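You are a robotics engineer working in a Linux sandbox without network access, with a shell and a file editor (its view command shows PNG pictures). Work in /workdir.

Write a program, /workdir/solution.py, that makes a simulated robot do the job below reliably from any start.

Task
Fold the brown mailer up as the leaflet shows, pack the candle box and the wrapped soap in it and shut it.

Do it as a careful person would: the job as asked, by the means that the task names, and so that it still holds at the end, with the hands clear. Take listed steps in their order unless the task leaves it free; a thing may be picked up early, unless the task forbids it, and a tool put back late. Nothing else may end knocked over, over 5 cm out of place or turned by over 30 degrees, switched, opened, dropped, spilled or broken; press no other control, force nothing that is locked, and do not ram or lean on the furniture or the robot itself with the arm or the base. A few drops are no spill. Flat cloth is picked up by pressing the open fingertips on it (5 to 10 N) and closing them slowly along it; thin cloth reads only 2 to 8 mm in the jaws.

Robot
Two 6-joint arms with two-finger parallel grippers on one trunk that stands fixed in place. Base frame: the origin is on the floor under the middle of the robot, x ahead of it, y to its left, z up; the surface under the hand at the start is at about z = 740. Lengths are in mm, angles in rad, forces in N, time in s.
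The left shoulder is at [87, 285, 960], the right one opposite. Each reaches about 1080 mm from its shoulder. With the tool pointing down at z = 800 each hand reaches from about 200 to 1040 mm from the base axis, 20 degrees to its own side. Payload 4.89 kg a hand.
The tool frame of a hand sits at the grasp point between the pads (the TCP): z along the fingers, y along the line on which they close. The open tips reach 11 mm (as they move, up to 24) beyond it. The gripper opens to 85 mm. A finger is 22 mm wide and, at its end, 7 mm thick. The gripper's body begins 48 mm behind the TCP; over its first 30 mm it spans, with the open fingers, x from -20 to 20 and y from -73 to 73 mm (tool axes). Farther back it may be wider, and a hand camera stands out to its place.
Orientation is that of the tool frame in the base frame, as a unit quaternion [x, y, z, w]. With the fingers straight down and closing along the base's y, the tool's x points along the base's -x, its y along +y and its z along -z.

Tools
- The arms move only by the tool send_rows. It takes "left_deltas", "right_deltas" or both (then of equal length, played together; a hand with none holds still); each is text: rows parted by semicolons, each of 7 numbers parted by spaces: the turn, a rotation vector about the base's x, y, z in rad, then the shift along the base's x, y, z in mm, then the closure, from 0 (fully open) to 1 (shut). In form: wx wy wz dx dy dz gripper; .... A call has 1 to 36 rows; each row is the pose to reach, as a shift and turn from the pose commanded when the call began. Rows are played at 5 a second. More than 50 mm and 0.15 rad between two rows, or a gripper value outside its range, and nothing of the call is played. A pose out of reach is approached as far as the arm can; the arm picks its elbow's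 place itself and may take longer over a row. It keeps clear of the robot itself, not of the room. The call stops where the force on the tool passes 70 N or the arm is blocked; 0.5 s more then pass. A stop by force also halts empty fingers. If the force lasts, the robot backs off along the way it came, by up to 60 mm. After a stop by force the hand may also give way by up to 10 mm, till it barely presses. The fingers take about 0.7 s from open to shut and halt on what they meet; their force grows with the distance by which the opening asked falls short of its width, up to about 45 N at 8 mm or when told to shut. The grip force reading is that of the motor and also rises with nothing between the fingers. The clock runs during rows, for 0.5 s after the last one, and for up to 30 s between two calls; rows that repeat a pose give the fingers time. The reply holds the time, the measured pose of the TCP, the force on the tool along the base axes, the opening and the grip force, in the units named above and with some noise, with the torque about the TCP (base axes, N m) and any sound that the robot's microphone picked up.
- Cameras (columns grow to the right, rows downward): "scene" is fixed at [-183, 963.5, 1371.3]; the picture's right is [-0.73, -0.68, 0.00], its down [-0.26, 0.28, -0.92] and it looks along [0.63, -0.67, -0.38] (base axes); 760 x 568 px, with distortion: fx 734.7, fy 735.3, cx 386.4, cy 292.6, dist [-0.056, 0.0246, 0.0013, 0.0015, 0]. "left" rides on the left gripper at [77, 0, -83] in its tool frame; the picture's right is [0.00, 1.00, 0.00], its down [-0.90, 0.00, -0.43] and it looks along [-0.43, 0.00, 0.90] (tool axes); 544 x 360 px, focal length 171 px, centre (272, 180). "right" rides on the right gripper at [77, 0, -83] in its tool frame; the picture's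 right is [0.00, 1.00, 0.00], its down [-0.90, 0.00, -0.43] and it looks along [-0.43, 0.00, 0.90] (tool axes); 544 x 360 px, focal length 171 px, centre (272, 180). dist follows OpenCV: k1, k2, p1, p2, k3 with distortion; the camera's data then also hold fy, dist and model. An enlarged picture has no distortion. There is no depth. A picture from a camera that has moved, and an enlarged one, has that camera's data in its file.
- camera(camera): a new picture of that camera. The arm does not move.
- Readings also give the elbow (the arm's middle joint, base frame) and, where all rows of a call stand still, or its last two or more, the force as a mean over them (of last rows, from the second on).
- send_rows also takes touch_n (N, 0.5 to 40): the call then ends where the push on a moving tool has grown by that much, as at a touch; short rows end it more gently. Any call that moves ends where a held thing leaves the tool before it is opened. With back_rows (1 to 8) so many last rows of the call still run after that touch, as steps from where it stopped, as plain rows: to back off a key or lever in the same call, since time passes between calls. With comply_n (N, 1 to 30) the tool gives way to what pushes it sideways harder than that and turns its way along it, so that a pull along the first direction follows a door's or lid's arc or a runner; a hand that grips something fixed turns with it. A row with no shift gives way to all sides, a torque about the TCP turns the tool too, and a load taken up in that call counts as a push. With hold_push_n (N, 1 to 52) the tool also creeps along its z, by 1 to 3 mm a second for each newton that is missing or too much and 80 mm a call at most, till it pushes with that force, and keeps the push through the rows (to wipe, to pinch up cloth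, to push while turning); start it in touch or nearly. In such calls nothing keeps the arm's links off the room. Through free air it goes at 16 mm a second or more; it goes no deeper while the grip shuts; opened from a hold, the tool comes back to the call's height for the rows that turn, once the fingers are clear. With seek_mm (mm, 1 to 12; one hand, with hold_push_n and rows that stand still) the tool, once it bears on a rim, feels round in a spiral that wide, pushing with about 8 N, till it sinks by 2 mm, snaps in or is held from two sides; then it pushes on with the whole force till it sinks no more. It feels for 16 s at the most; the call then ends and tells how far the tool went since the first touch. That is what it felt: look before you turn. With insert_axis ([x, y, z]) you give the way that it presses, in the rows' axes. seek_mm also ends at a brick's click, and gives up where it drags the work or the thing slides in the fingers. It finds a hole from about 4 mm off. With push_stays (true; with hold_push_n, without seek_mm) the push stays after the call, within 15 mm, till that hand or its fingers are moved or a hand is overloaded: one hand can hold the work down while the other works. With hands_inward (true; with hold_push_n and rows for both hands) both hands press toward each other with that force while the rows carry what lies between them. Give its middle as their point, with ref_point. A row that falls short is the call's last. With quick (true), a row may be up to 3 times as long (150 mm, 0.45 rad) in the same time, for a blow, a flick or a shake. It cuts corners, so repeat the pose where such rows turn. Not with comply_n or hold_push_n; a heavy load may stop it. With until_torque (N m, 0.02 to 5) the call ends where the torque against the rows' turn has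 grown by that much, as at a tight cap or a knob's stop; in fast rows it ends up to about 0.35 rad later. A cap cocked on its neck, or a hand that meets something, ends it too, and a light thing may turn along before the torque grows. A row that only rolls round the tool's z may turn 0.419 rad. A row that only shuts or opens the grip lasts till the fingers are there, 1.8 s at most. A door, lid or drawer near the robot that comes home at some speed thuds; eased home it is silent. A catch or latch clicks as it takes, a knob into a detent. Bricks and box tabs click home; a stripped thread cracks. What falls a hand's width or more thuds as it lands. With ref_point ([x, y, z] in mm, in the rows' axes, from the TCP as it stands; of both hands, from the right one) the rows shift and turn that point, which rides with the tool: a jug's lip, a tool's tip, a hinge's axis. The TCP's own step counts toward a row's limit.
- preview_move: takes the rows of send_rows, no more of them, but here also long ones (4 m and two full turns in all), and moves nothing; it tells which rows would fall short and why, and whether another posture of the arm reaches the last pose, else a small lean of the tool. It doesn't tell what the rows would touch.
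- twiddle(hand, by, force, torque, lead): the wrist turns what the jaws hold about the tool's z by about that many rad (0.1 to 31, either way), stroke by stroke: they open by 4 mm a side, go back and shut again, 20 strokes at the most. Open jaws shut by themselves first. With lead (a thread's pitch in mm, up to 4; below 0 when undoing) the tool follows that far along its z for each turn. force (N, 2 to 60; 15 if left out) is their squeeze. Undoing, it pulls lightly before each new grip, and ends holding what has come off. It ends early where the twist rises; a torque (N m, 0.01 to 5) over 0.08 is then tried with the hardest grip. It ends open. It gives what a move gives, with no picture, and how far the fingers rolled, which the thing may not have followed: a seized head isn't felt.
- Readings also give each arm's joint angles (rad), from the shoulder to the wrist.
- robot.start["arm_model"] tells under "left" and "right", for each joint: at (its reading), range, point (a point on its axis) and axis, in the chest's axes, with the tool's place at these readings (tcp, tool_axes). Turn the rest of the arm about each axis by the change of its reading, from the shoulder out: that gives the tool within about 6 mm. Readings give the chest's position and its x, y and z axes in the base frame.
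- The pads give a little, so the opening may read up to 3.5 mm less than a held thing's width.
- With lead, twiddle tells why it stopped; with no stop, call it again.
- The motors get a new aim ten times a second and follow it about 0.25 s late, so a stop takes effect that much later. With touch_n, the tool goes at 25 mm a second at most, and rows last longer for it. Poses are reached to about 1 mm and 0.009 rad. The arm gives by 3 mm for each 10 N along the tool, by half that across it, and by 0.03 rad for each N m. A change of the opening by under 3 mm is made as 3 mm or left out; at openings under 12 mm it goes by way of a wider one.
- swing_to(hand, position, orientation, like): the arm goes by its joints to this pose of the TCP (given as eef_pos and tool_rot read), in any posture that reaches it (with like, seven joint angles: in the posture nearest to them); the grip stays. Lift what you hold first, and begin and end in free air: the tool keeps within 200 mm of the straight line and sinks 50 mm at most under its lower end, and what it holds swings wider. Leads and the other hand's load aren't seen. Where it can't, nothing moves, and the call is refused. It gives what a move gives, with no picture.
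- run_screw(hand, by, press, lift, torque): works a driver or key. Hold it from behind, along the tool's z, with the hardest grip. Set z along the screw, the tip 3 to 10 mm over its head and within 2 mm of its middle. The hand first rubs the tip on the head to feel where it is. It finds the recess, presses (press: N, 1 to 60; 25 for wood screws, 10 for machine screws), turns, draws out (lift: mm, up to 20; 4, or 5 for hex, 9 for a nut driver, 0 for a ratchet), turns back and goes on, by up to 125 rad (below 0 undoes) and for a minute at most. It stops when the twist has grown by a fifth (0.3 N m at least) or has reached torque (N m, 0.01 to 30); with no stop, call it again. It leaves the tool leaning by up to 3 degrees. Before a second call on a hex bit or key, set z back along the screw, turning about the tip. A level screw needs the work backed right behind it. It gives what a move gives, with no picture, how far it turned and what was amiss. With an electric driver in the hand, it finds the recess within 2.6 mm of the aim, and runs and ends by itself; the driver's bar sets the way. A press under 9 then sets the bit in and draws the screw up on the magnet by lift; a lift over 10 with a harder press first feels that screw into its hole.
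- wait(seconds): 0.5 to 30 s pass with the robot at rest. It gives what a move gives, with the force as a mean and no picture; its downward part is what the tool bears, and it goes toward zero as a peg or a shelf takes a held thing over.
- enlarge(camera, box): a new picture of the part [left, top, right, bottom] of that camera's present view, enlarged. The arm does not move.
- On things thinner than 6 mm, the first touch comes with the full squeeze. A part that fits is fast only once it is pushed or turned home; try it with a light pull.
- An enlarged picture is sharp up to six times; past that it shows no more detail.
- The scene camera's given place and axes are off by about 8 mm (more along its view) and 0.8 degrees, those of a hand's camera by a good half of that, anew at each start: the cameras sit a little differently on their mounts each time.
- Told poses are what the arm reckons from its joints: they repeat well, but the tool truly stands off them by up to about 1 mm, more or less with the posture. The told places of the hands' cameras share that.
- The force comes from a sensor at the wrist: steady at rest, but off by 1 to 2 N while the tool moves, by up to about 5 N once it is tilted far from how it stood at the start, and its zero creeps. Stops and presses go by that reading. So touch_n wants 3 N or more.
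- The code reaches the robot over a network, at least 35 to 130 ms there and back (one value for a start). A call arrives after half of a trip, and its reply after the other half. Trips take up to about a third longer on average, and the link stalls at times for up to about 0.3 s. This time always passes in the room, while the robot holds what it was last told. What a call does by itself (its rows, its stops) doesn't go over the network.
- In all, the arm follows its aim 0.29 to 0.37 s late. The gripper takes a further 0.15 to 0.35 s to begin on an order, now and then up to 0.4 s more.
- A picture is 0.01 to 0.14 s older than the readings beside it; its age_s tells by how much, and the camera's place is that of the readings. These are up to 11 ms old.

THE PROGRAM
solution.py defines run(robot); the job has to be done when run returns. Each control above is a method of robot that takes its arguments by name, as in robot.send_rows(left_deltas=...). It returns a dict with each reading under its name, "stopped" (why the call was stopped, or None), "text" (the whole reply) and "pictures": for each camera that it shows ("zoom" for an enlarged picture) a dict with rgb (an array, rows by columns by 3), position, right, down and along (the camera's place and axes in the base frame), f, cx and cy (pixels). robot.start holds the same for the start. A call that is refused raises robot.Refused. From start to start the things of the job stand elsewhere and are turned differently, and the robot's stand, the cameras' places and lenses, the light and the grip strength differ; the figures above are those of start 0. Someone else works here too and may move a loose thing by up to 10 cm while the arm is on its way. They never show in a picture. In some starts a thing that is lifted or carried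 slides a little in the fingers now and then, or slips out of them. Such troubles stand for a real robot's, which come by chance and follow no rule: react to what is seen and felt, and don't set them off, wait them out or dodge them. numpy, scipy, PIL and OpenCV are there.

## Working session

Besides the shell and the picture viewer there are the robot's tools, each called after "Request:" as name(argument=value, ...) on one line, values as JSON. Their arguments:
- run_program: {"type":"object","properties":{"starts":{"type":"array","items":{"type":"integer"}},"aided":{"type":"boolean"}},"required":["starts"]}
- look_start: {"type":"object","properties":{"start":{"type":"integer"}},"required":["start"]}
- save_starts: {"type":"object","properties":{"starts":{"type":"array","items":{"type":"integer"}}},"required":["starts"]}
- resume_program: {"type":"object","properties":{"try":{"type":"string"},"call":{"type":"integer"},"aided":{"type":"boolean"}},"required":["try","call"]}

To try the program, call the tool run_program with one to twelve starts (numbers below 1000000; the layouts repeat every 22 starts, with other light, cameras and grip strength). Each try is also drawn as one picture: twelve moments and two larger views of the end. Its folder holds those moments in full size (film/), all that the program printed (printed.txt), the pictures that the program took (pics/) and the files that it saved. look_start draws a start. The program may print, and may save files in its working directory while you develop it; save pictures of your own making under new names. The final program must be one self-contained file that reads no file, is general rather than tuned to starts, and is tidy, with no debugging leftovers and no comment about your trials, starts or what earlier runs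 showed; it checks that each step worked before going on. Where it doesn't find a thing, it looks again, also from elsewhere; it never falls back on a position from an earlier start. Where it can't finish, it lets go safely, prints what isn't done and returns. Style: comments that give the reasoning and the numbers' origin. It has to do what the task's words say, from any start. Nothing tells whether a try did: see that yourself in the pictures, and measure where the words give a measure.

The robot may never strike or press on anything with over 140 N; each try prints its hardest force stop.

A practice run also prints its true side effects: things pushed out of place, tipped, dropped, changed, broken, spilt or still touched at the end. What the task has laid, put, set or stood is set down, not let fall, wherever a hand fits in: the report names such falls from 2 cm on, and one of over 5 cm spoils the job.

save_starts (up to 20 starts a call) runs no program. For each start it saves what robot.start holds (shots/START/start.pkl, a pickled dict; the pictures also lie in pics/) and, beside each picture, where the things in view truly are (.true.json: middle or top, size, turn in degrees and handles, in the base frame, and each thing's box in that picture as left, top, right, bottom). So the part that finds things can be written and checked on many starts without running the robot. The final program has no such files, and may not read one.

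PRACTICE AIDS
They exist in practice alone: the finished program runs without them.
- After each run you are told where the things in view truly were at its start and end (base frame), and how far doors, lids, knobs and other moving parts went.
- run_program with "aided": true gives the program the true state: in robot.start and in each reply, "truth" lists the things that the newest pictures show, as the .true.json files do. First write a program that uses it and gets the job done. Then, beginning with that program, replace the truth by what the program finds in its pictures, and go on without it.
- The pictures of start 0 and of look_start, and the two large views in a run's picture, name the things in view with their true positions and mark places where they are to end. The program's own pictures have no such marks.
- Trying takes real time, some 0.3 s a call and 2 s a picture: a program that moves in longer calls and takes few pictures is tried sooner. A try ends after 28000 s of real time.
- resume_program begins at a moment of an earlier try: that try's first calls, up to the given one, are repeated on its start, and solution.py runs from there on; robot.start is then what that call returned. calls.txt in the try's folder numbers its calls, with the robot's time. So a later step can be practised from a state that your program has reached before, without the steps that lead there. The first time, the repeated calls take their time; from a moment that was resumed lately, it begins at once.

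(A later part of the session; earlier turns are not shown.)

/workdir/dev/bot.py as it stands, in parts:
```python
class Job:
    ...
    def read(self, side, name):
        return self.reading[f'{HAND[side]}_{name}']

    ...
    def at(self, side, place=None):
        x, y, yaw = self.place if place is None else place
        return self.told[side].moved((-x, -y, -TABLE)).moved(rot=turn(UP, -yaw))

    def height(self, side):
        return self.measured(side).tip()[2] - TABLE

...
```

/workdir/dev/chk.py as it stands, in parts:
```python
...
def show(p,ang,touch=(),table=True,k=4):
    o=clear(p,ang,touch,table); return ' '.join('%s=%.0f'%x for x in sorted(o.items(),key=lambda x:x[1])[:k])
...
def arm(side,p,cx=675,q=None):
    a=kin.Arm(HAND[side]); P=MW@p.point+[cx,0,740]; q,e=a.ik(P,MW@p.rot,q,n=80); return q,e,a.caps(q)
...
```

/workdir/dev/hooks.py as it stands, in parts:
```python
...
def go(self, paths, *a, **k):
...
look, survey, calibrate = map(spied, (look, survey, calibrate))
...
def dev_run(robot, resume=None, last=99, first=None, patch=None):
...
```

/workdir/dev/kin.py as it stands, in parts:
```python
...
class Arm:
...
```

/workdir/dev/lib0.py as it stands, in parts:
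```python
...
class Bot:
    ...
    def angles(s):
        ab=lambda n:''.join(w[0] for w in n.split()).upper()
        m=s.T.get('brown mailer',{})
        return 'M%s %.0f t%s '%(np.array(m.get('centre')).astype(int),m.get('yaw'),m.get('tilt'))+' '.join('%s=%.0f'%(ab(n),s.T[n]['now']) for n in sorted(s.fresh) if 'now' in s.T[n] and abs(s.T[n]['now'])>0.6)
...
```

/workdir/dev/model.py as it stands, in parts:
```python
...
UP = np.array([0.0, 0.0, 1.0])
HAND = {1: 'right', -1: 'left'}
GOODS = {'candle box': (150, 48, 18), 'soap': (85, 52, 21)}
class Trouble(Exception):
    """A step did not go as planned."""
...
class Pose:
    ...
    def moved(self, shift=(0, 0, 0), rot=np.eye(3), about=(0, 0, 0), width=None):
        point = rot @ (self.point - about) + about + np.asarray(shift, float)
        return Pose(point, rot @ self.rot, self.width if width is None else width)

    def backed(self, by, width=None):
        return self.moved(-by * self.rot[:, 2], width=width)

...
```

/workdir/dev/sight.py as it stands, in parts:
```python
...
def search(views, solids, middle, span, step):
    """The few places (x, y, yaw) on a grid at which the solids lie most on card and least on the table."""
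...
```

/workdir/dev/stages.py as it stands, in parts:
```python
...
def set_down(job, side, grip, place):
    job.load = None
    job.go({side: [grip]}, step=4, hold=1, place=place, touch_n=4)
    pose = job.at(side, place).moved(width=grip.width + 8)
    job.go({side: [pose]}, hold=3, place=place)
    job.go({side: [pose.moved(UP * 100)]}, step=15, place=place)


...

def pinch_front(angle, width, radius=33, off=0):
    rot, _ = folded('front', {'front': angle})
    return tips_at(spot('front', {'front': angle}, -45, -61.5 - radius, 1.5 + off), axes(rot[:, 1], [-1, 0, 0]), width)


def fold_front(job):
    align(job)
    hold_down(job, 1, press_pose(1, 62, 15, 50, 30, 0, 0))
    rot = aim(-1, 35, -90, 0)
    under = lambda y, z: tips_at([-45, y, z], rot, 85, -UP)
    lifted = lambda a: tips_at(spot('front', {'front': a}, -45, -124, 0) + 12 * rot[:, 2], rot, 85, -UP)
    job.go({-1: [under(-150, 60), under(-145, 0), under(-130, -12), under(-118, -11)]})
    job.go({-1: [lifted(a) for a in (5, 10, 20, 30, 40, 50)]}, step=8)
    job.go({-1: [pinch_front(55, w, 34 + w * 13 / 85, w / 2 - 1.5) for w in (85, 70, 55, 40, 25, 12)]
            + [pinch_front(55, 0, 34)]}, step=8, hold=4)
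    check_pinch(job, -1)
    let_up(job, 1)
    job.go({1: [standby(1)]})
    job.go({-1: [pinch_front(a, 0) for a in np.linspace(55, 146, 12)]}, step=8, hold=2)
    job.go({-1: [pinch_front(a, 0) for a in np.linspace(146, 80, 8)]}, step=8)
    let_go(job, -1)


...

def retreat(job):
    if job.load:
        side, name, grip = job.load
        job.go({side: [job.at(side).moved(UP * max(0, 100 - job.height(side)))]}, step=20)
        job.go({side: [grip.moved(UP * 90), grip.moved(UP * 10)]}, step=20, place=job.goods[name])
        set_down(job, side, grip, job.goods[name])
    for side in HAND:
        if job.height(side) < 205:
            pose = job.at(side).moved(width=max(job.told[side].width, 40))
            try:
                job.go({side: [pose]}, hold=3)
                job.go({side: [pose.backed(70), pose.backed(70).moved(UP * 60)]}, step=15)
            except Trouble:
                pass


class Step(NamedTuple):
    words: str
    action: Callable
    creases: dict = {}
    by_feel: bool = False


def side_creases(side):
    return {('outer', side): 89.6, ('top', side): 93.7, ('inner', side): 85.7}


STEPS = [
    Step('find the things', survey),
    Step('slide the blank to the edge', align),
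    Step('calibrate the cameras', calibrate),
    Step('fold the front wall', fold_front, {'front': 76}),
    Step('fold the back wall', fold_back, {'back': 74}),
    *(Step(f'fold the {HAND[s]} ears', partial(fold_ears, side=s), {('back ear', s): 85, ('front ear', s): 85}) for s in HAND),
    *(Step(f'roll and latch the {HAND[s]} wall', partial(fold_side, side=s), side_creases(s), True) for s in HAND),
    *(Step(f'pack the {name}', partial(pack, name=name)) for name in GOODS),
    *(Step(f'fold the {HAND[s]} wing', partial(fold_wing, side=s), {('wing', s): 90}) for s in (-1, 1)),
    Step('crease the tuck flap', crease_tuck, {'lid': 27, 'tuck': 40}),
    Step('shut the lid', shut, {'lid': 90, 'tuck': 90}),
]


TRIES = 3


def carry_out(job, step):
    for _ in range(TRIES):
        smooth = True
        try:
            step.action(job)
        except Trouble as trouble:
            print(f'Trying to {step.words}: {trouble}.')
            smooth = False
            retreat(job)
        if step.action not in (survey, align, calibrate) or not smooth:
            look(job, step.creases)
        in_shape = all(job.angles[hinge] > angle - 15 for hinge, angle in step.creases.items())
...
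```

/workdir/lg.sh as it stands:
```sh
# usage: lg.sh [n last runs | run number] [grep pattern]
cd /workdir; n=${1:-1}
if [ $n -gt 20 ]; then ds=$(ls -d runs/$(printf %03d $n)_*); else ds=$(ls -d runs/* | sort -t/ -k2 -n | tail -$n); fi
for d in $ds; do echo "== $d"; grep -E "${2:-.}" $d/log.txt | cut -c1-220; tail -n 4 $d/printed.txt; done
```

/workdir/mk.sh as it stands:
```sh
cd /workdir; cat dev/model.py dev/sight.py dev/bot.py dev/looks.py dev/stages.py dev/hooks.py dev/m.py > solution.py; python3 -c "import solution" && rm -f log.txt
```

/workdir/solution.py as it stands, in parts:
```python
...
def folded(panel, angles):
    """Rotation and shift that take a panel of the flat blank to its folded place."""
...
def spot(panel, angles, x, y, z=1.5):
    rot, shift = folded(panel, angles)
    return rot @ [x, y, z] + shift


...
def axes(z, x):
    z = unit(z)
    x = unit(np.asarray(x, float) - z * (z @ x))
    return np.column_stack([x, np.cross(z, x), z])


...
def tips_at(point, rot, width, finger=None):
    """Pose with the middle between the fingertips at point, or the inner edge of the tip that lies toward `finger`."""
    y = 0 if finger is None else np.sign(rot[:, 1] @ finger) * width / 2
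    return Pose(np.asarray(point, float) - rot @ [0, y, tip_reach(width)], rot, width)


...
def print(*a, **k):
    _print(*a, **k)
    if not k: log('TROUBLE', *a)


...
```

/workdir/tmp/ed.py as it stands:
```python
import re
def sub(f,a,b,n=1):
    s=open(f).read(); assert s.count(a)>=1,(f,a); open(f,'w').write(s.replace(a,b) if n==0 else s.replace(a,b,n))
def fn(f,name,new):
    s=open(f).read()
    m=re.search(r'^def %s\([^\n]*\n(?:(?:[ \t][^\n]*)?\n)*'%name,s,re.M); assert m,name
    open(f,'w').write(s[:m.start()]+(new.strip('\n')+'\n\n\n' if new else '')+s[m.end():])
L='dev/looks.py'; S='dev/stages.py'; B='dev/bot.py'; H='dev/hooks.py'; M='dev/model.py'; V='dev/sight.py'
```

Request:
resume_program(try="054_start3", call=128, aided=true)

```text
start 3: the program ran to its end; ended at 476 s after 67 calls; force stops 0; side effects: none; picture: runs/056_start3/film.png
truly, at the start (base frame, mm): brown mailer middle [747.0, -68.0, 741.0], turned -107.0 degrees; candle box middle [787.0, 336.0, 749.0], turned -164.0 degrees; brown mailer inside top [750.0, -69.0, 743.0], turned -107.0 degrees; wrapped soap middle [636.0, -421.0, 750.0], turned -142.0 degrees; brown mailer left front ear middle [697.0, 85.0, 741.0], turned to -0.0 degrees (shut 90.0, open 0.0); brown mailer right inner wall middle [687.0, -268.0, 741.0], turned to 0.0 degrees (shut 90.0, open 0.0); brown mailer right wall top middle [696.0, -235.0, 741.0], turned to 0.0 degrees (shut 90.0, open 0.0); brown mailer right outer wall middle [706.0, -202.0, 741.0], turned to 0.0 degrees (shut 90.0, open 0.0); brown mailer front wall middle [658.0, -41.0, 741.0], turned to 0.0 degrees (shut 90.0, open 0.0); brown mailer right front ear middle [621.0, -168.0, 741.0], turned to -0.0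 degrees (shut 90.0, open 0.0); brown mailer left wall top middle [797.0, 100.0, 741.0], turned to 0.0 degrees (shut 90.0, open 0.0); brown mailer left outer wall middle [787.0, 66.0, 741.0], turned to 0.0 degrees (shut 90.0, open 0.0); brown mailer left inner wall middle [807.0, 132.0, 741.0], turned to 0.0 degrees (shut 90.0, open 0.0); brown mailer right back ear middle [796.0, -221.0, 741.0], turned to 0.0 degrees (shut 90.0, open 0.0); brown mailer right lid wing middle [890.0, -236.0, 741.0], turned to 0.0 degrees (shut 90.0, open 0.0); brown mailer left back ear middle [872.0, 33.0, 741.0], turned to 0.0 degrees (shut 90.0, open 0.0)
truly, at the end (base frame, mm): brown mailer middle [681.0, 2.0, 742.0], turned -90.0 degrees; candle box middle [748.0, 461.0, 749.0], turned -163.0 degrees; brown mailer inside top [685.0, 2.0, 743.0], turned -90.0 degrees; wrapped soap middle [636.0, -421.0, 750.0], turned -142.0 degrees; brown mailer right lid wing middle [743.0, -119.0, 865.0], turned to 0.4 degrees (shut 90.0, open 0.0); brown mailer left lid wing middle [745.0, 122.0, 865.0], turned to -0.2 degrees (shut 90.0, open 0.0); brown mailer right wall top middle [680.0, -103.0, 804.0], turned to 94.1 degrees (shut 90.0, open 0.0); brown mailer left wall top middle [681.0, 107.0, 804.0], turned to 94.9 degrees (shut 90.0, open 0.0); brown mailer right outer wall middle [680.0, -107.0, 773.0], turned to 89.6 degrees (shut 90.0, open 0.0); brown mailer left outer wall middle [681.0, 110.0, 773.0], turned to 89.6 degrees (shut 90.0, open 0.0); brown mailer right inner wall middle [680.0, -99.0, 773.0], turned to 85.2 degrees (shut 90.0, open 0.0); brown mailer left inner wall middle [681.0, 104.0, 773.0], turned to 85.5 degrees (shut 90.0, open 0.0); brown mailer tuck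 flap middle [745.0, 2.0, 952.0], turned to 1.2 degrees (shut 90.0, open 0.0); brown mailer lid middle [744.0, 2.0, 864.0], turned to -0.3 degrees (shut 90.0, open 0.0); brown mailer front wall middle [619.0, 2.0, 773.0], turned to 90.1 degrees (shut 90.0, open 0.0); brown mailer back wall middle [742.0, 2.0, 773.0], turned to 89.3 degrees (shut 90.0, open 0.0)
truly, parts that move: brown mailer left front ear turns from 90 (shut) to 0 (open) degrees: -0 at the start, -12.2 to 159.8 on the way, 89.6 at the end; brown mailer right inner wall turns from 90 (shut) to 0 (open) degrees: 0 at the start, 0 to 108.1 on the way, 85.2 at the end; brown mailer right wall top turns from 90 (shut) to 0 (open) degrees: 0 at the start, -0.1 to 98 on the way, 94.1 at the end; brown mailer right outer wall turns from 90 (shut) to 0 (open) degrees: 0 at the start, 0 to 90.4 on the way, 89.6 at the end; brown mailer front wall turns from 90 (shut) to 0 (open) degrees: 0 at the start, 0 to 143.6 on the way, 90.1 at the end; brown mailer right front ear turns from 90 (shut) to 0 (open) degrees: -0 at the start, -12.2 to 161.9 on the way, 89.5 at the end; brown mailer left wall top turns from 90 (shut) to 0 (open) degrees: 0 at the start, -0.3 to 98.3 on the way, 94.9 at the end; brown mailer left outer wall turns from 90 (shut) to 0 (open) degrees: 0 at the start, 0 to 90.4 on the way, 89.6 at the end
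```

```bash
cd /workdir && sh lg.sh 1 "push_e.*:3|press_e|raise|roll|squeeze|latch|TROUB|LOOK|>>|crease_side:1[01]" | cut -c1-150
```

```text
== runs/056_start3
STEP 7 roll and latch the right wall from call 128 t=293
  push_ears_i:3 #133 r[151 -0 110] F[-1 1 -1] w26 g0 (8) d[-1 1 0] 
  crease_side:10 #137 r[152 -8 115] F[-0 1 -1] w85 g1 (8) d[-2 1 0] Ri=8 Rt=9 Ro=40
  crease_side:11 #138 r[51 -7 83] F[1 2 5] w76 g2 (8) d[-2 1 0] Ri=11 Rt=49 Ro=90 Rfe=91 Rbe=98
  press_ears:1 #140 l[-45 -61 41] F[-0 -1 0] w40 g0 (-0) d[-1 1 -1] F=76 Rfe=84
  press_ears:2 #141 l[-111 -1 70] F[0 -0 0] w80 g0 (-0) d[-1 1 -1] 
  press_ears:3 #142 l[-112 1 50] F[-0 -1 7] w22 g0 (-1) d[-1 1 -1] Rfe=87
  raise_side:3 #143 r[93 -8 64] F[1 1 1] w56 g0 (6) d[-1 1 -1] Rt=63 Ri=11 Ro=90 Rfe=90 Rbe=90
  roll_side:5 #144 l[-111 0 54] F[0 -0 3] w21 g0 (1) d[-2 1 -1] 
  roll_side:6 #145 r[100 -8 20] F[-2 -1 2] w34 g1 (3) d[-2 1 0] Ri=63 Rt=98 F=87
  roll_side:7 #146 r[97 -8 20] F[-1 1 1] w31 g0 (2) d[0 1 0] Ri=58
  squeeze:1 #147 r[105 -8 22] F[-1 -1 4] w9 g25 (2) d[0 1 0] Ri=108 Rt=72 Lfe=82
  latch:2 #153 r[105 -8 21] F[-0 0 0] w24 g0 (5) d[0 1 0] Ri=104 Rt=75 B=83
  latch:3 #154 r[106 37 20] F[-1 1 -1] w24 g0 (5) d[0 -0 0] 
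  squeeze:1 #155 r[105 37 20] F[0 1 -1] w9 g50 (6) d[0 -0 0] 
  latch:5 #156 r[105 37 20] F[-0 1 -1] w24 g0 (6) d[0 -0 0] 
      >> heard: click, click
  latch:6 #157 r[112 36 18] F[-6 1 8] w25 g5 (6) d[1 -0 0] Ri=99 Rt=82 B=88
  latch:9 #158 r[112 36 15] F[-4 -0 25] w25 g3 (6) d[1 -0 0] Ri=86 Rt=94
  latch:9 #159 r[112 36 14] F[-3 -3 46] w24 g2 (5) d[1 -0 0] 
  latch:14 #160 r[105 37 21] F[-0 1 -1] w24 g0 (6) d[1 -0 0] 
  latch:15 #161 r[105 -13 84] F[-0 1 -1] w40 g0 (8) d[0 -0 0] 
  LOOK look 680.8 2.8 -90.3 err 0.8 0.8 -0.3 F=90/90 L=-2/-1 Rbe=90/90 Lbe=86/86 Rfe=90/90 Lfe=84/82 B=89/88 Ro=93/90 Rt=80/94 Ri=85/85
STEP 8 roll and latch the left wall from call 166 t=394
  push_ears_i:3 #171 l[-150 -1 110] F[0 -1 1] w26 g0 (9) d[1 -1 0] Lfe=84
  crease_side:10 #175 l[-151 -9 115] F[-1 -2 0] w85 g0 (4) d[1 0 0] Li=8 Lt=9 Lo=41 Lfe=86
  crease_side:11 #176 l[-50 -8 82] F[-2 1 5] w76 g1 (2) d[2 0 -1] Li=10 Lt=51 Lo=90 Lfe=90 Lbe=90
  raise_side:3 #178 l[-93 -9 63] F[-2 -1 2] w56 g0 (1) d[2 -1 -1] Lt=64 Li=10 Lo=90 Lfe=90 Lbe=90
  roll_side:6 #179 l[-100 -8 20] F[2 -1 2] w34 g1 (1) d[1 0 0] Li=60 Lt=98
  roll_side:7 #180 l[-96 -9 20] F[1 -0 2] w30 g1 (2) d[1 -1 0] Li=58
  squeeze:1 #181 l[-105 -8 21] F[1 1 4] w9 g29 (3) d[1 0 0] Li=108 Lt=72
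  latch:2 #182 l[-105 -8 20] F[1 0 0] w24 g0 (2) d[1 0 0] Li=101 Lt=78
  latch:3 #183 l[-105 37 19] F[1 -2 2] w24 g0 (5) d[1 0 0] 
  squeeze:1 #184 l[-105 37 19] F[1 -1 2] w9 g50 (2) d[1 0 0] Lt=80
  latch:5 #185 l[-105 37 19] F[1 -1 2] w24 g0 (1) d[1 0 0] Li=100
      >> heard: click, click
  latch:6 #186 l[-112 36 17] F[6 -1 10] w25 g4 (3) d[-0 0 0] Lt=82
  latch:9 #187 l[-112 36 15] F[6 -3 29] w24 g2 (3) d[-0 0 0] Li=86 Lt=94
  latch:9 #188 l[-112 35 14] F[4 -4 43] w24 g2 (2) d[-0 -1 0] 
  latch:14 #189 l[-105 37 20] F[1 -1 2] w24 g0 (2) d[1 0 0] 
  latch:15 #190 l[-105 -13 85] F[1 -1 2] w40 g0 (2) d[1 0 0] 
  LOOK look 681.5 2.0 -90.5 err 0.5 0.0 -0.5 F=89/90 L=-1/-1 Rbe=90/90 Lbe=90/90 Rfe=90/90 Lfe=90/90 B=90/88 Ro=94/90 Rt=80/94 Ri=85/85 Lo=91/90 Lt=10
```

```bash
cd /workdir && sed -n '/STEP 2/,/STEP 4/p' runs/054_start8/log.txt | cut -c1-260; cat dev/kin.py | head -60; grep -h "LOOK calibrate\|LOOK survey" runs/054_*/log.txt | cut -c1-140
```

```text
STEP 2 calibrate the cameras from call 29 t=56
  calibrate:3 #30 r[190 60 230] F[0 -0 -0] w85 g0 | l[-190 60 230] F[-0 0 0] w85 g0 d[-6 -2 0] 
  calibrate:3 #33 r[149 -90 250] F[0 -1 0] w85 g0 | l[-151 -90 250] F[-0 -0 -1] w85 g0 d[-6 -2 0] 
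  calibrate:3 #36 r[290 -31 210] F[-0 -1 0] w85 g0 | l[-290 -30 210] F[0 0 0] w85 g0 d[-6 -2 0] 
  LOOK calibrate 688.1 8.8 -93.2 err 1.1 0.8 -0.2  edge 606.0 5.6 -0.4 9.6 0.1 0.5 0.1; -1.8 -0.9 -6.0 -0.1 -0.0 -0.1;
STEP 3 fold the front wall from call 38 t=68
  hold_down:1 #39 r[62 15 11] F[0 -1 0] w50 g0 (-1) d[1 -1 0] 
  bear_down:1 #40 r[62 15 8] F[-0 -6 32] w51 g8 (-0) d[1 -1 0] 
  fold_front:6 #41 l[-46 -84 14] F[1 -0 1] w85 g0 (32) d[1 -1 0] 
  fold_front:7 #42 l[-46 -63 62] F[-1 -4 -2] w85 g0 (32) d[1 -0 0] F=47
  fold_front:8 #43 l[-45 -83 33] F[-2 -4 8] w3 g48 (31) d[1 1 -1] F=54
  let_up:1 #45 r[62 16 28] F[1 -1 -0] w50 g0 (2) d[1 3 0] 
  let_up:2 #46 r[62 15 129] F[0 -1 -0] w50 g0 (2) d[1 3 0] 
  fold_front:12 #47 r[290 -30 210] F[0 -0 -0] w85 g0 (3) d[-0 3 0] 
      >> left hand out of reach, approached as far as the arm can: row 23 (row 23: joint 3 at its end (1 is at the shoulder); short by 5.0 mm and 0.07 rad)
  fold_front:13 #48 l[-46 -35 26] F[2 8 14] w3 g48 (0) d[-1 -4 0] F=141 Lfe=-7 Rfe=-7
      >> left hand out of reach, approached as far as the arm can: row 1 (row 1: joint 3 at its end (1 is at the shoulder); short by 7.0 mm and 0.07 rad)
  fold_front:14 #49 l[-46 -37 26] F[2 8 14] w3 g48 (-0) d[-2 -6 0] Lfe=-11 Rfe=-11
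  let_go:2 #50 l[-46 -34 28] F[1 1 0] w40 g1 (-0) d[-1 4 0] F=118
      >> left hand out of reach, approached as far as the arm can: row 1 (row 1: joint 3 at its end (1 is at the shoulder); short by 39.0 mm and 0.017 rad)
  let_go:3 #51 l[-46 -34 28] F[1 1 0] w40 g1 (0) d[-1 4 0] 
TROUBLE Trying to fold the front wall: a pose is out of reach.
  retreat:10 #52 l[-46 -34 28] F[1 1 0] w40 g1 (-0) d[-1 4 0] 
      >> left hand out of reach, approached as far as the arm can: row 1 (row 1: joint 3 at its end (1 is at the shoulder); short by 12.0 mm and 0.0 rad)
  retreat:11 #53 l[-46 -34 29] F[1 1 0] w40 g1 (-0) d[-2 8 -1] F=115
  look:4 #54 r[290 -30 210] F[1 -1 0] w85 g0 | l[-290 -29 210] F[1 0 -1] w85 g0 d[-8 18 -3] F=78
  LOOK look 708.1 16.5 -95.9 err 1.1 0.5 0.1 F=78/78
STEP 4 fold the back wall from call 56 t=109
"""Offline models: arm kinematics, gripper point cloud, mailer panels."""
import numpy as np, pickle, cv2
from scipy.spatial.transform import Rotation as R
AM=pickle.load(open('/workdir/shots/0/start.pkl','rb'))['arm_model']; J=[0,1,3,4,5,6]; CH=np.array([0,0,960.])
def rot(a,t):
    K=np.array([[0,-a[2],a[1]],[a[2],0,-a[0]],[-a[1],a[0],0]]); return np.eye(3)+np.sin(t)*K+(1-np.cos(t))*K@K
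class Arm:
    def __init__(s,h):
        m=AM[h]; s.q0=np.array(m['at'])[J]; s.P=np.array(m['point'])[J]+CH; s.A=np.array(m['axis'])[J]; s.A/=np.linalg.norm(s.A,axis=1)[:,None]
        s.tcp=np.array(m['tcp'])+CH; s.Rt=R.from_matrix(np.array(m['tool_axes']).T).as_matrix(); s.rng=np.array(m['range'])[J]; s.q=s.q0.copy()
    def fk(s,q):
        Rm=np.eye(3); t=np.zeros(3); P=[]; A=[]
        for i in range(6):
            P.append(Rm@s.P[i]+t); A.append(Rm@s.A[i]); r=rot(s.A[i],q[i]-s.q0[i]); t=t+Rm@(s.P[i]-r@s.P[i]); Rm=Rm@r
        return Rm@s.tcp+t,Rm@s.Rt,np.array(P),np.array(A)
    def ik(s,p,Rm,q=None,n=40):
        q=(s.q if q is None else q).copy()
        for _ in range(n):
            t,r,P,A=s.fk(q); e=np.r_[(p-t)/300,R.from_matrix(Rm@r.T).as_rotvec()]
            if np.abs(e).max()<3e-4: break
            Jm=np.r_[np.cross(A,t-P).T/300,A.T]; dq=np.linalg.solve(Jm.T@Jm+1e-4*np.eye(6),Jm.T@e); dq*=min(1,.3/np.abs(dq).max())
            q=np.clip(q+dq,s.rng[:,0],s.rng[:,1])
        s.q=q; return q,np.linalg.norm(e)*300
    def caps(s,q):
        t,r,P,A=s.fk(q); z=r[:,2]; wc=t-242*z; u=A[1]*np.sign(A[1]@(P[1]-P[0])); w2=P[4]
        return [(P[1],P[2]+u*((P[1]-P[2])@u),58),(P[2],P[3],42),(P[3]-u*45,w2,42),(w2-(wc-w2)*.5,wc,42),(wc-z*50,t-100*z,42)]
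def segd(a,b,c,d):
    A=a+np.linspace(0,1,14)[:,None]*(b-a); v=d-c; k=np.clip((A-c)@v/(v@v),0,1); return np.linalg.norm(A-c-k[:,None]*v,axis=1).min()
def box(c,h,n=5.):
    g=[np.linspace(-x,x,max(2,int(np.ceil(2*x/n))+1)) for x in h]; P=np.stack(np.meshgrid(*g,indexing='ij'),-1).reshape(-1,3)
    return P[(np.abs(np.abs(P)-h)<1e-6).any(1)]+c
def link(a,b,hx,ht):
    a,b=np.array(a),np.array(b); L=np.linalg.norm(b-a); u=(b-a)/L; P=box([0,0,0],np.array([hx,ht,L/2+ht*.7]),6)
    return np.c_[P[:,0],(a+b)/2+P[:,2:3]*u+P[:,1:2]*np.array([u[1],-u[0]])]
def cyl(r,z0,z1):
    a,z=np.meshgrid(np.linspace(0,2*np.pi,30),np.arange(z0,z1+1,7.)); return np.c_[r*np.cos(a).ravel(),r*np.sin(a).ravel(),z.ravel()]
_G={}
def gripper(w):
    w=round(w)
    if w not in _G:
        dz=np.sqrt(57.5**2-(w/2-5.5)**2)-44; an=0.8*(1-w/85); T=138.4
        D=np.array([30.6,54.9-T]); E=D+rot([0,0,1],an)[:2,:2]@[31.5,-3.8]; F=np.array([w/2+25.7,98.4-T+dz]); S=np.array([w/2+7.7,104.9-T+dz])
        pad=np.r_[box([0,w/2+3.5,11+dz-18.75],np.array([11,3.5,18.75]),3.5),box([0,w/2+10,4+dz-17],np.array([7.5,3.2,17]),4)]
        lk=np.r_[link(D,E,10,6),link(E,F,12,5.5),link([13.2,60.9-T],S,19.5,5),link(F,S,13,6)]
        m=np.array([1,-1,1]); ca=rot([0,1,0],-0.444)
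        body=np.r_[lk,lk*m,box([0,0,-63],np.array([18,28,15]),6),cyl(38,-200,-80),box([0,0,-16],np.array([17,17,17]),6)@ca.T+[77,0,-83],box([60,0,-112],np.array([22,7,8]),7),box([-50,0,-112],np.array([12,21,22]),7)]
        _G[w]=dict(padp=pad,padm=pad*m,body=body)
    return _G[w]
def sdf_poly(Q,poly):
    a=poly; b=np.roll(poly,-1,0); v=b-a; d=Q[:,None]-a; k=np.clip((d*v).sum(2)/(v*v).sum(1),0,1); dist=np.linalg.norm(d-k[...,None]*v,axis=2).min(1)
    c=((a[:,1]>Q[:,1:2])!=(b[:,1]>Q[:,1:2]))&(Q[:,:1]<v[:,0]*(Q[:,1:2]-a[:,1])/(v[:,1]+1e-12)+a[:,0]); return np.where(c.sum(1)%2,-dist,dist)
def panel_dist(P,Rm,t,poly):
    Q=(P-t)@Rm; lo,hi=poly.min(0),poly.max(0)
    rough=np.linalg.norm(np.c_[np.maximum(0,np.maximum(lo-Q[:,:2],Q[:,:2]-hi)),np.maximum(0,np.abs(Q[:,2])-1.5)],axis=1)
    Q=Q[rough<rough.min()+25]; a=sdf_poly(Q[:,:2],poly); b=np.abs(Q[:,2])-1.5
    return (np.hypot(np.maximum(a,0),np.maximum(b,0))+np.minimum(np.maximum(a,b),0)).min()
if __name__=='__main__':
    for h,q,p in (('left',[0.29,0.881,0.77,2.066,1.688,0.265],[899.5,60.2,1020.1]),('right',[-0.251,-0.091,1.922,1.831,1.571,-0.251],[519.9,-400,1040.3])):
        a=Arm(h); print(a.fk(np.array(q))[0],p, a.caps(np.array(q)))
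  LOOK survey 761.2 47.1 -64.5 err 1.2 3.1 -0.5  edge 552.0 0.0 0.0 0.0 0.0 0.0 0.0; 0.0 0.0 0.0 0.0 0.0 0.0;
  LOOK calibrate 629.2 -4.3 -88.3 err 0.2 -0.3 -0.3  edge 556.0 -1.7 -1.5 3.4 0.1 -0.0 0.1; -2.8 4.5 13.4 0.1 -0.6 0.3;
  LOOK survey 719.6 67.2 -26.7 err 0.6 3.2 0.3  edge 512.0 0.0 0.0 0.0 0.0 0.0 0.0; 0.0 0.0 0.0 0.0 0.0 0.0;
  LOOK calibrate 585.7 4.5 -89.2 err 0.7 -0.5 -0.2  edge 506.0 4.3 -1.5 -2.3 0.2 0.1 -0.1; -1.4 2.3 -4.7 0.3 -0.0 0.2;
  LOOK survey 747.9 -70.8 -105.9 err 0.9 -2.8 1.1  edge 550.0 0.0 0.0 0.0 0.0 0.0 0.0; 0.0 0.0 0.0 0.0 0.0 0.0;
  LOOK calibrate 627.1 2.8 -92.1 err 1.1 0.8 -0.1  edge 556.0 5.2 -5.8 8.1 0.2 -0.2 -0.3; 0.7 1.8 6.2 -0.2 0.7 -0.2;
  LOOK survey 788.9 -65.9 41.3 err -0.1 0.1 -0.7  edge 504.0 0.0 0.0 0.0 0.0 0.0 0.0; 0.0 0.0 0.0 0.0 0.0 0.0;
  LOOK calibrate 577.4 0.9 -88.2 err 0.4 -0.1 -0.2  edge 506.0 -0.3 -1.6 -1.7 -0.1 0.0 -0.4; 3.7 -0.1 7.8 0.1 0.2 -0.4;
  LOOK survey 752.7 9.8 -128.8 err 1.7 -0.2 -0.8  edge 608.0 0.0 0.0 0.0 0.0 0.0 0.0; 0.0 0.0 0.0 0.0 0.0 0.0;
  LOOK calibrate 688.1 8.8 -93.2 err 1.1 0.8 -0.2  edge 606.0 5.6 -0.4 9.6 0.1 0.5 0.1; -1.8 -0.9 -6.0 -0.1 -0.0 -0.1;
  LOOK survey 804.7 -85.6 151.6 err -0.3 -0.6 -0.4  edge 552.0 0.0 0.0 0.0 0.0 0.0 0.0; 0.0 0.0 0.0 0.0 0.0 0.0;
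  LOOK calibrate 631.3 -3.7 267.4 err 0.3 0.3 0.4  edge 556.0 1.5 1.7 4.4 0.4 -0.2 -0.5; -5.1 0.2 11.8 0.1 -0.4 -0.4;
```

```bash
cd /workdir && cat > tmp/c.py <<'EOF'
import sys; sys.path.insert(0,'/workdir'); sys.path.insert(0,'/workdir/dev')
import solution as s
from chk import *
def pinch(angle,width,radius=33,tilt=0,x=-45):
    rot,_=s.folded('front',{'front':angle})
    z=np.cos(np.radians(tilt))*rot[:,1]+np.sin(np.radians(tilt))*np.array([1,0,0])
    return s.tips_at(s.spot('front',{'front':angle},x,-61.5-radius,1.5),s.axes(z,[-1,0,0]),width)
for tilt,x in ((0,-45),(15,-45),(20,-45),(15,-30),(25,-30)):
    out=[]
    for cx in (500,680,700,720,740):
        q=None; worst=0
        for a in np.linspace(55,146,8):
            q,e,_=arm(-1,pinch(a,0,tilt=tilt,x=x),cx,q); worst=max(worst,e)
        out.append('%d: e%.0f q3=%.2f'%(cx,worst,q[2]))
    print(tilt,x,out)
    for a in (55,100,146): print('    ',a,show(pinch(a,0,tilt=tilt,x=x),{'front':a},touch=('front',)))
print(kin.Arm('left').rng)
EOF
python3 tmp/c.py; rm -f log.txt; grep -h "out of reach" runs/05[0-4]*/log.txt | cut -c1-200 | sort | uniq -c
```

```text
0 -45 ['500: e0 q3=1.26', '680: e664 q3=0.03', '700: e665 q3=0.03', '720: e667 q3=0.03', '740: e670 q3=0.03']
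     55 front(pad)=-1 front=9 table=25 base=32
     100 front(pad)=-1 front=9 base=30 table=33
     146 front(pad)=-1 front=9 base=10 table=13
15 -45 ['500: e0 q3=1.43', '680: e0 q3=0.55', '700: e0 q3=0.34', '720: e669 q3=0.03', '740: e671 q3=0.03']
     55 front(pad)=-1 front=5 table=22 base=29
     100 front(pad)=-1 front=5 base=27 table=30
     146 front(pad)=-2 front=5 base=9 back=11
20 -45 ['500: e0 q3=1.49', '680: e0 q3=0.67', '700: e0 q3=0.50', '720: e0 q3=0.25', '740: e670 q3=0.03']
     55 front(pad)=-1 front=3 table=21 front earL=28
     100 front(pad)=-2 front=3 base=26 front earL=28
     146 front(pad)=-1 front=3 base=8 back=9
15 -30 ['500: e0 q3=1.41', '680: e0 q3=0.50', '700: e0 q3=0.26', '720: e671 q3=0.03', '740: e673 q3=0.03']
     55 front(pad)=-1 front=5 table=22 base=29
     100 front(pad)=-1 front=5 base=27 table=30
     146 front(pad)=-2 front=5 base=9 back=11
25 -30 ['500: e0 q3=1.53', '680: e0 q3=0.74', '700: e0 q3=0.59', '720: e0 q3=0.40', '740: e12 q3=0.03']
     55 front(pad)=-1 front=1 table=21 base=27
     100 front(pad)=-2 front=1 base=25 table=28
     146 front(pad)=-2 front=1 back=7 base=7
[[-3.   3. ]
 [-1.7  2. ]
 [ 0.   2.9]
 [-1.2  4.8]
 [-3.   3. ]
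 [-3.1  3.1]]
      1       >> left hand out of reach, approached as far as the arm can: row 1 (row 1: joint 3 at its end (1 is at the shoulder); short by 12.0 mm and 0.0 rad)
      1       >> left hand out of reach, approached as far as the arm can: row 1 (row 1: joint 3 at its end (1 is at the shoulder); short by 39.0 mm and 0.017 rad)
      1       >> left hand out of reach, approached as far as the arm can: row 1 (row 1: joint 3 at its end (1 is at the shoulder); short by 7.0 mm and 0.07 rad)
      1       >> left hand out of reach, approached as far as the arm can: row 23 (row 23: joint 3 at its end (1 is at the shoulder); short by 5.0 mm and 0.07 rad)
      1 TROUBLE Trying to fold the front wall: a pose is out of reach.
```

```bash
cd /workdir && sed -n 46,53p runs/054_start8/calls.txt | cut -c1-250; grep -h "out of reach" runs/*/log.txt runs/*/printed.txt | cut -c1-220 | sed 's/[0-9.]\+/N/g' | sort | uniq -c
```

```text
46 89.8 s send_rows
47 92.8 s send_rows
48 98.2 s send_rows
49 99.1 s send_rows
50 102.5 s send_rows
51 103.4 s send_rows
52 104.8 s send_rows
53 105.7 s send_rows
      5       >> left hand out of reach, approached as far as the arm can: row N (row N: joint N at its end (N is at the shoulder); short by N mm and N rad)
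      1    >> ["left hand out of reach, approached as far as the arm can: row N (row N: the arm can't take that pose from this posture; short by N mm and N rad)", 'stops so far: N, the hardest at N N']
      1    >> ["left hand out of reach, approached as far as the arm can: row N (row N: the arm would meet the robot's body; short by N mm and N rad)"]
      2    >> ["right hand out of reach, approached as far as the arm can: row N (row N: the arm would meet the robot's body; short by N mm and N rad)"]
      1    >> ['left hand out of reach, approached as far as the arm can: row N (row N: joint N at its end (N is at the shoulder); short by N mm and N rad)']
      2    >> ['right hand out of reach, approached as far as the arm can: row N (row N: joint N at its end (N is at the shoulder); short by N mm and N rad)']
      1 TROUBLE Trying to fold the front wall: a pose is out of reachN
      1 TROUBLE left hand out of reach, approached as far as the arm can: row N (row N: joint N at its end (N is at the shoulder); short by N mm and N rad)
      1 Trying to fold the front wall: a pose is out of reachN
```

```bash
cd /workdir && cat > tmp/e1.py <<'EOF'
exec(open('tmp/ed.py').read())
fn(S,'pinch_front','''
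def pinch_front(angle, width, radius=36, off=0):
    rot, _ = folded('front', {'front': angle})
    return tips_at(spot('front', {'front': angle}, -45, -61.5 - radius, 1.5 + off), axes(rot[:, 1] + [0.32, 0, 0], [-1, 0, 0]), width)
''')
sub(S,"pinch_front(55, w, 34 + w * 13 / 85, w / 2 - 1.5)","pinch_front(55, w, 36 + w * 11 / 85, w / 2 - 1.5)")
sub(S,"+ [pinch_front(55, 0, 34)]}","+ [pinch_front(55, 0)]}")
sub(B,'''            stop = re.search(r'stopped in row (\\d+).*', reply['text'])
''','''            stop = re.search(r'(?:stopped in|as far as the arm can:) row (\\d+).*', reply['text'])
''')
fn(S,'retreat','''
def retreat(job):
    if job.load:
        side, name, grip = job.load
        with suppress(Trouble):
            job.go({side: [job.at(side).moved(UP * max(0, 100 - job.height(side)))]}, step=20)
            job.go({side: [grip.moved(UP * 90), grip.moved(UP * 10)]}, step=20, place=job.goods[name])
            set_down(job, side, grip, job.goods[name])
    job.load = None
    for side in HAND:
        if job.height(side) < 205:
            for back, up in ((0, 0), (70, 0), (0, 60)):
                with suppress(Trouble):
                    job.go({side: [job.at(side).backed(back, max(job.told[side].width, 40)).moved(UP * up)]}, step=15, hold=2)
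''')
sub(M,"import re\n","import re\nfrom contextlib import suppress\n")
s=open(S).read(); s=s[:s.index('class Step(')]+'''class Step(NamedTuple):
    words: str
    action: Callable
    creases: dict = {}
    least: dict = {}
    by_feel: bool = True


def side_step(side):
    return Step(f'roll and latch the {HAND[side]} wall', partial(fold_side, side=side),
                {('outer', side): 89.6, ('top', side): 93.7, ('inner', side): 85.7}, {('outer', side): 80})


def ears_step(side):
    ears = [('back ear', side), ('front ear', side)]
    return Step(f'fold the {HAND[side]} ears', partial(fold_ears, side=side), dict.fromkeys(ears, 85), dict.fromkeys(ears, 65))


STEPS = [
    Step('find the things', survey),
    Step('slide the blank to the edge', align),
    Step('calibrate the cameras', calibrate),
    Step('fold the front wall', fold_front, {'front': 76}, {'front': 60}, False),
    Step('fold the back wall', fold_back, {'back': 74}, {'back': 58}, False),
    *map(ears_step, HAND),
    *map(side_step, HAND),
    *(Step(f'pack the {name}', partial(pack, name=name)) for name in GOODS),
    *(Step(f'fold the {HAND[s]} wing', partial(fold_wing, side=s), {('wing', s): 90}, {('wing', s): 75}, False) for s in (-1, 1)),
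    Step('crease the tuck flap', crease_tuck, {'lid': 27, 'tuck': 40}, {'tuck': 22}, False),
    Step('shut the lid', shut, {'lid': 90, 'tuck': 90}, {'lid': 82}, False),
]


TRIES = 3


def carry_out(job, step):
    for _ in range(TRIES):
        smooth = True
        try:
            step.action(job)
        except Trouble as trouble:
            print(f'Trying to {step.words}: {trouble}.')
            smooth = False
            retreat(job)
        if step.action not in (survey, align, calibrate) or not smooth:
            look(job, step.creases)
        if all(job.angles[hinge] > angle for hinge, angle in step.least.items()) and (smooth or not step.by_feel):
            return
    raise Trouble('every try has failed')
'''
open(S,'w').write(s)
EOF
python3 tmp/e1.py; cat > dev/m.py <<'EOF'


def run(robot):
    dev_run(robot)
EOF
sh mk.sh
```

```text
(no output)
```

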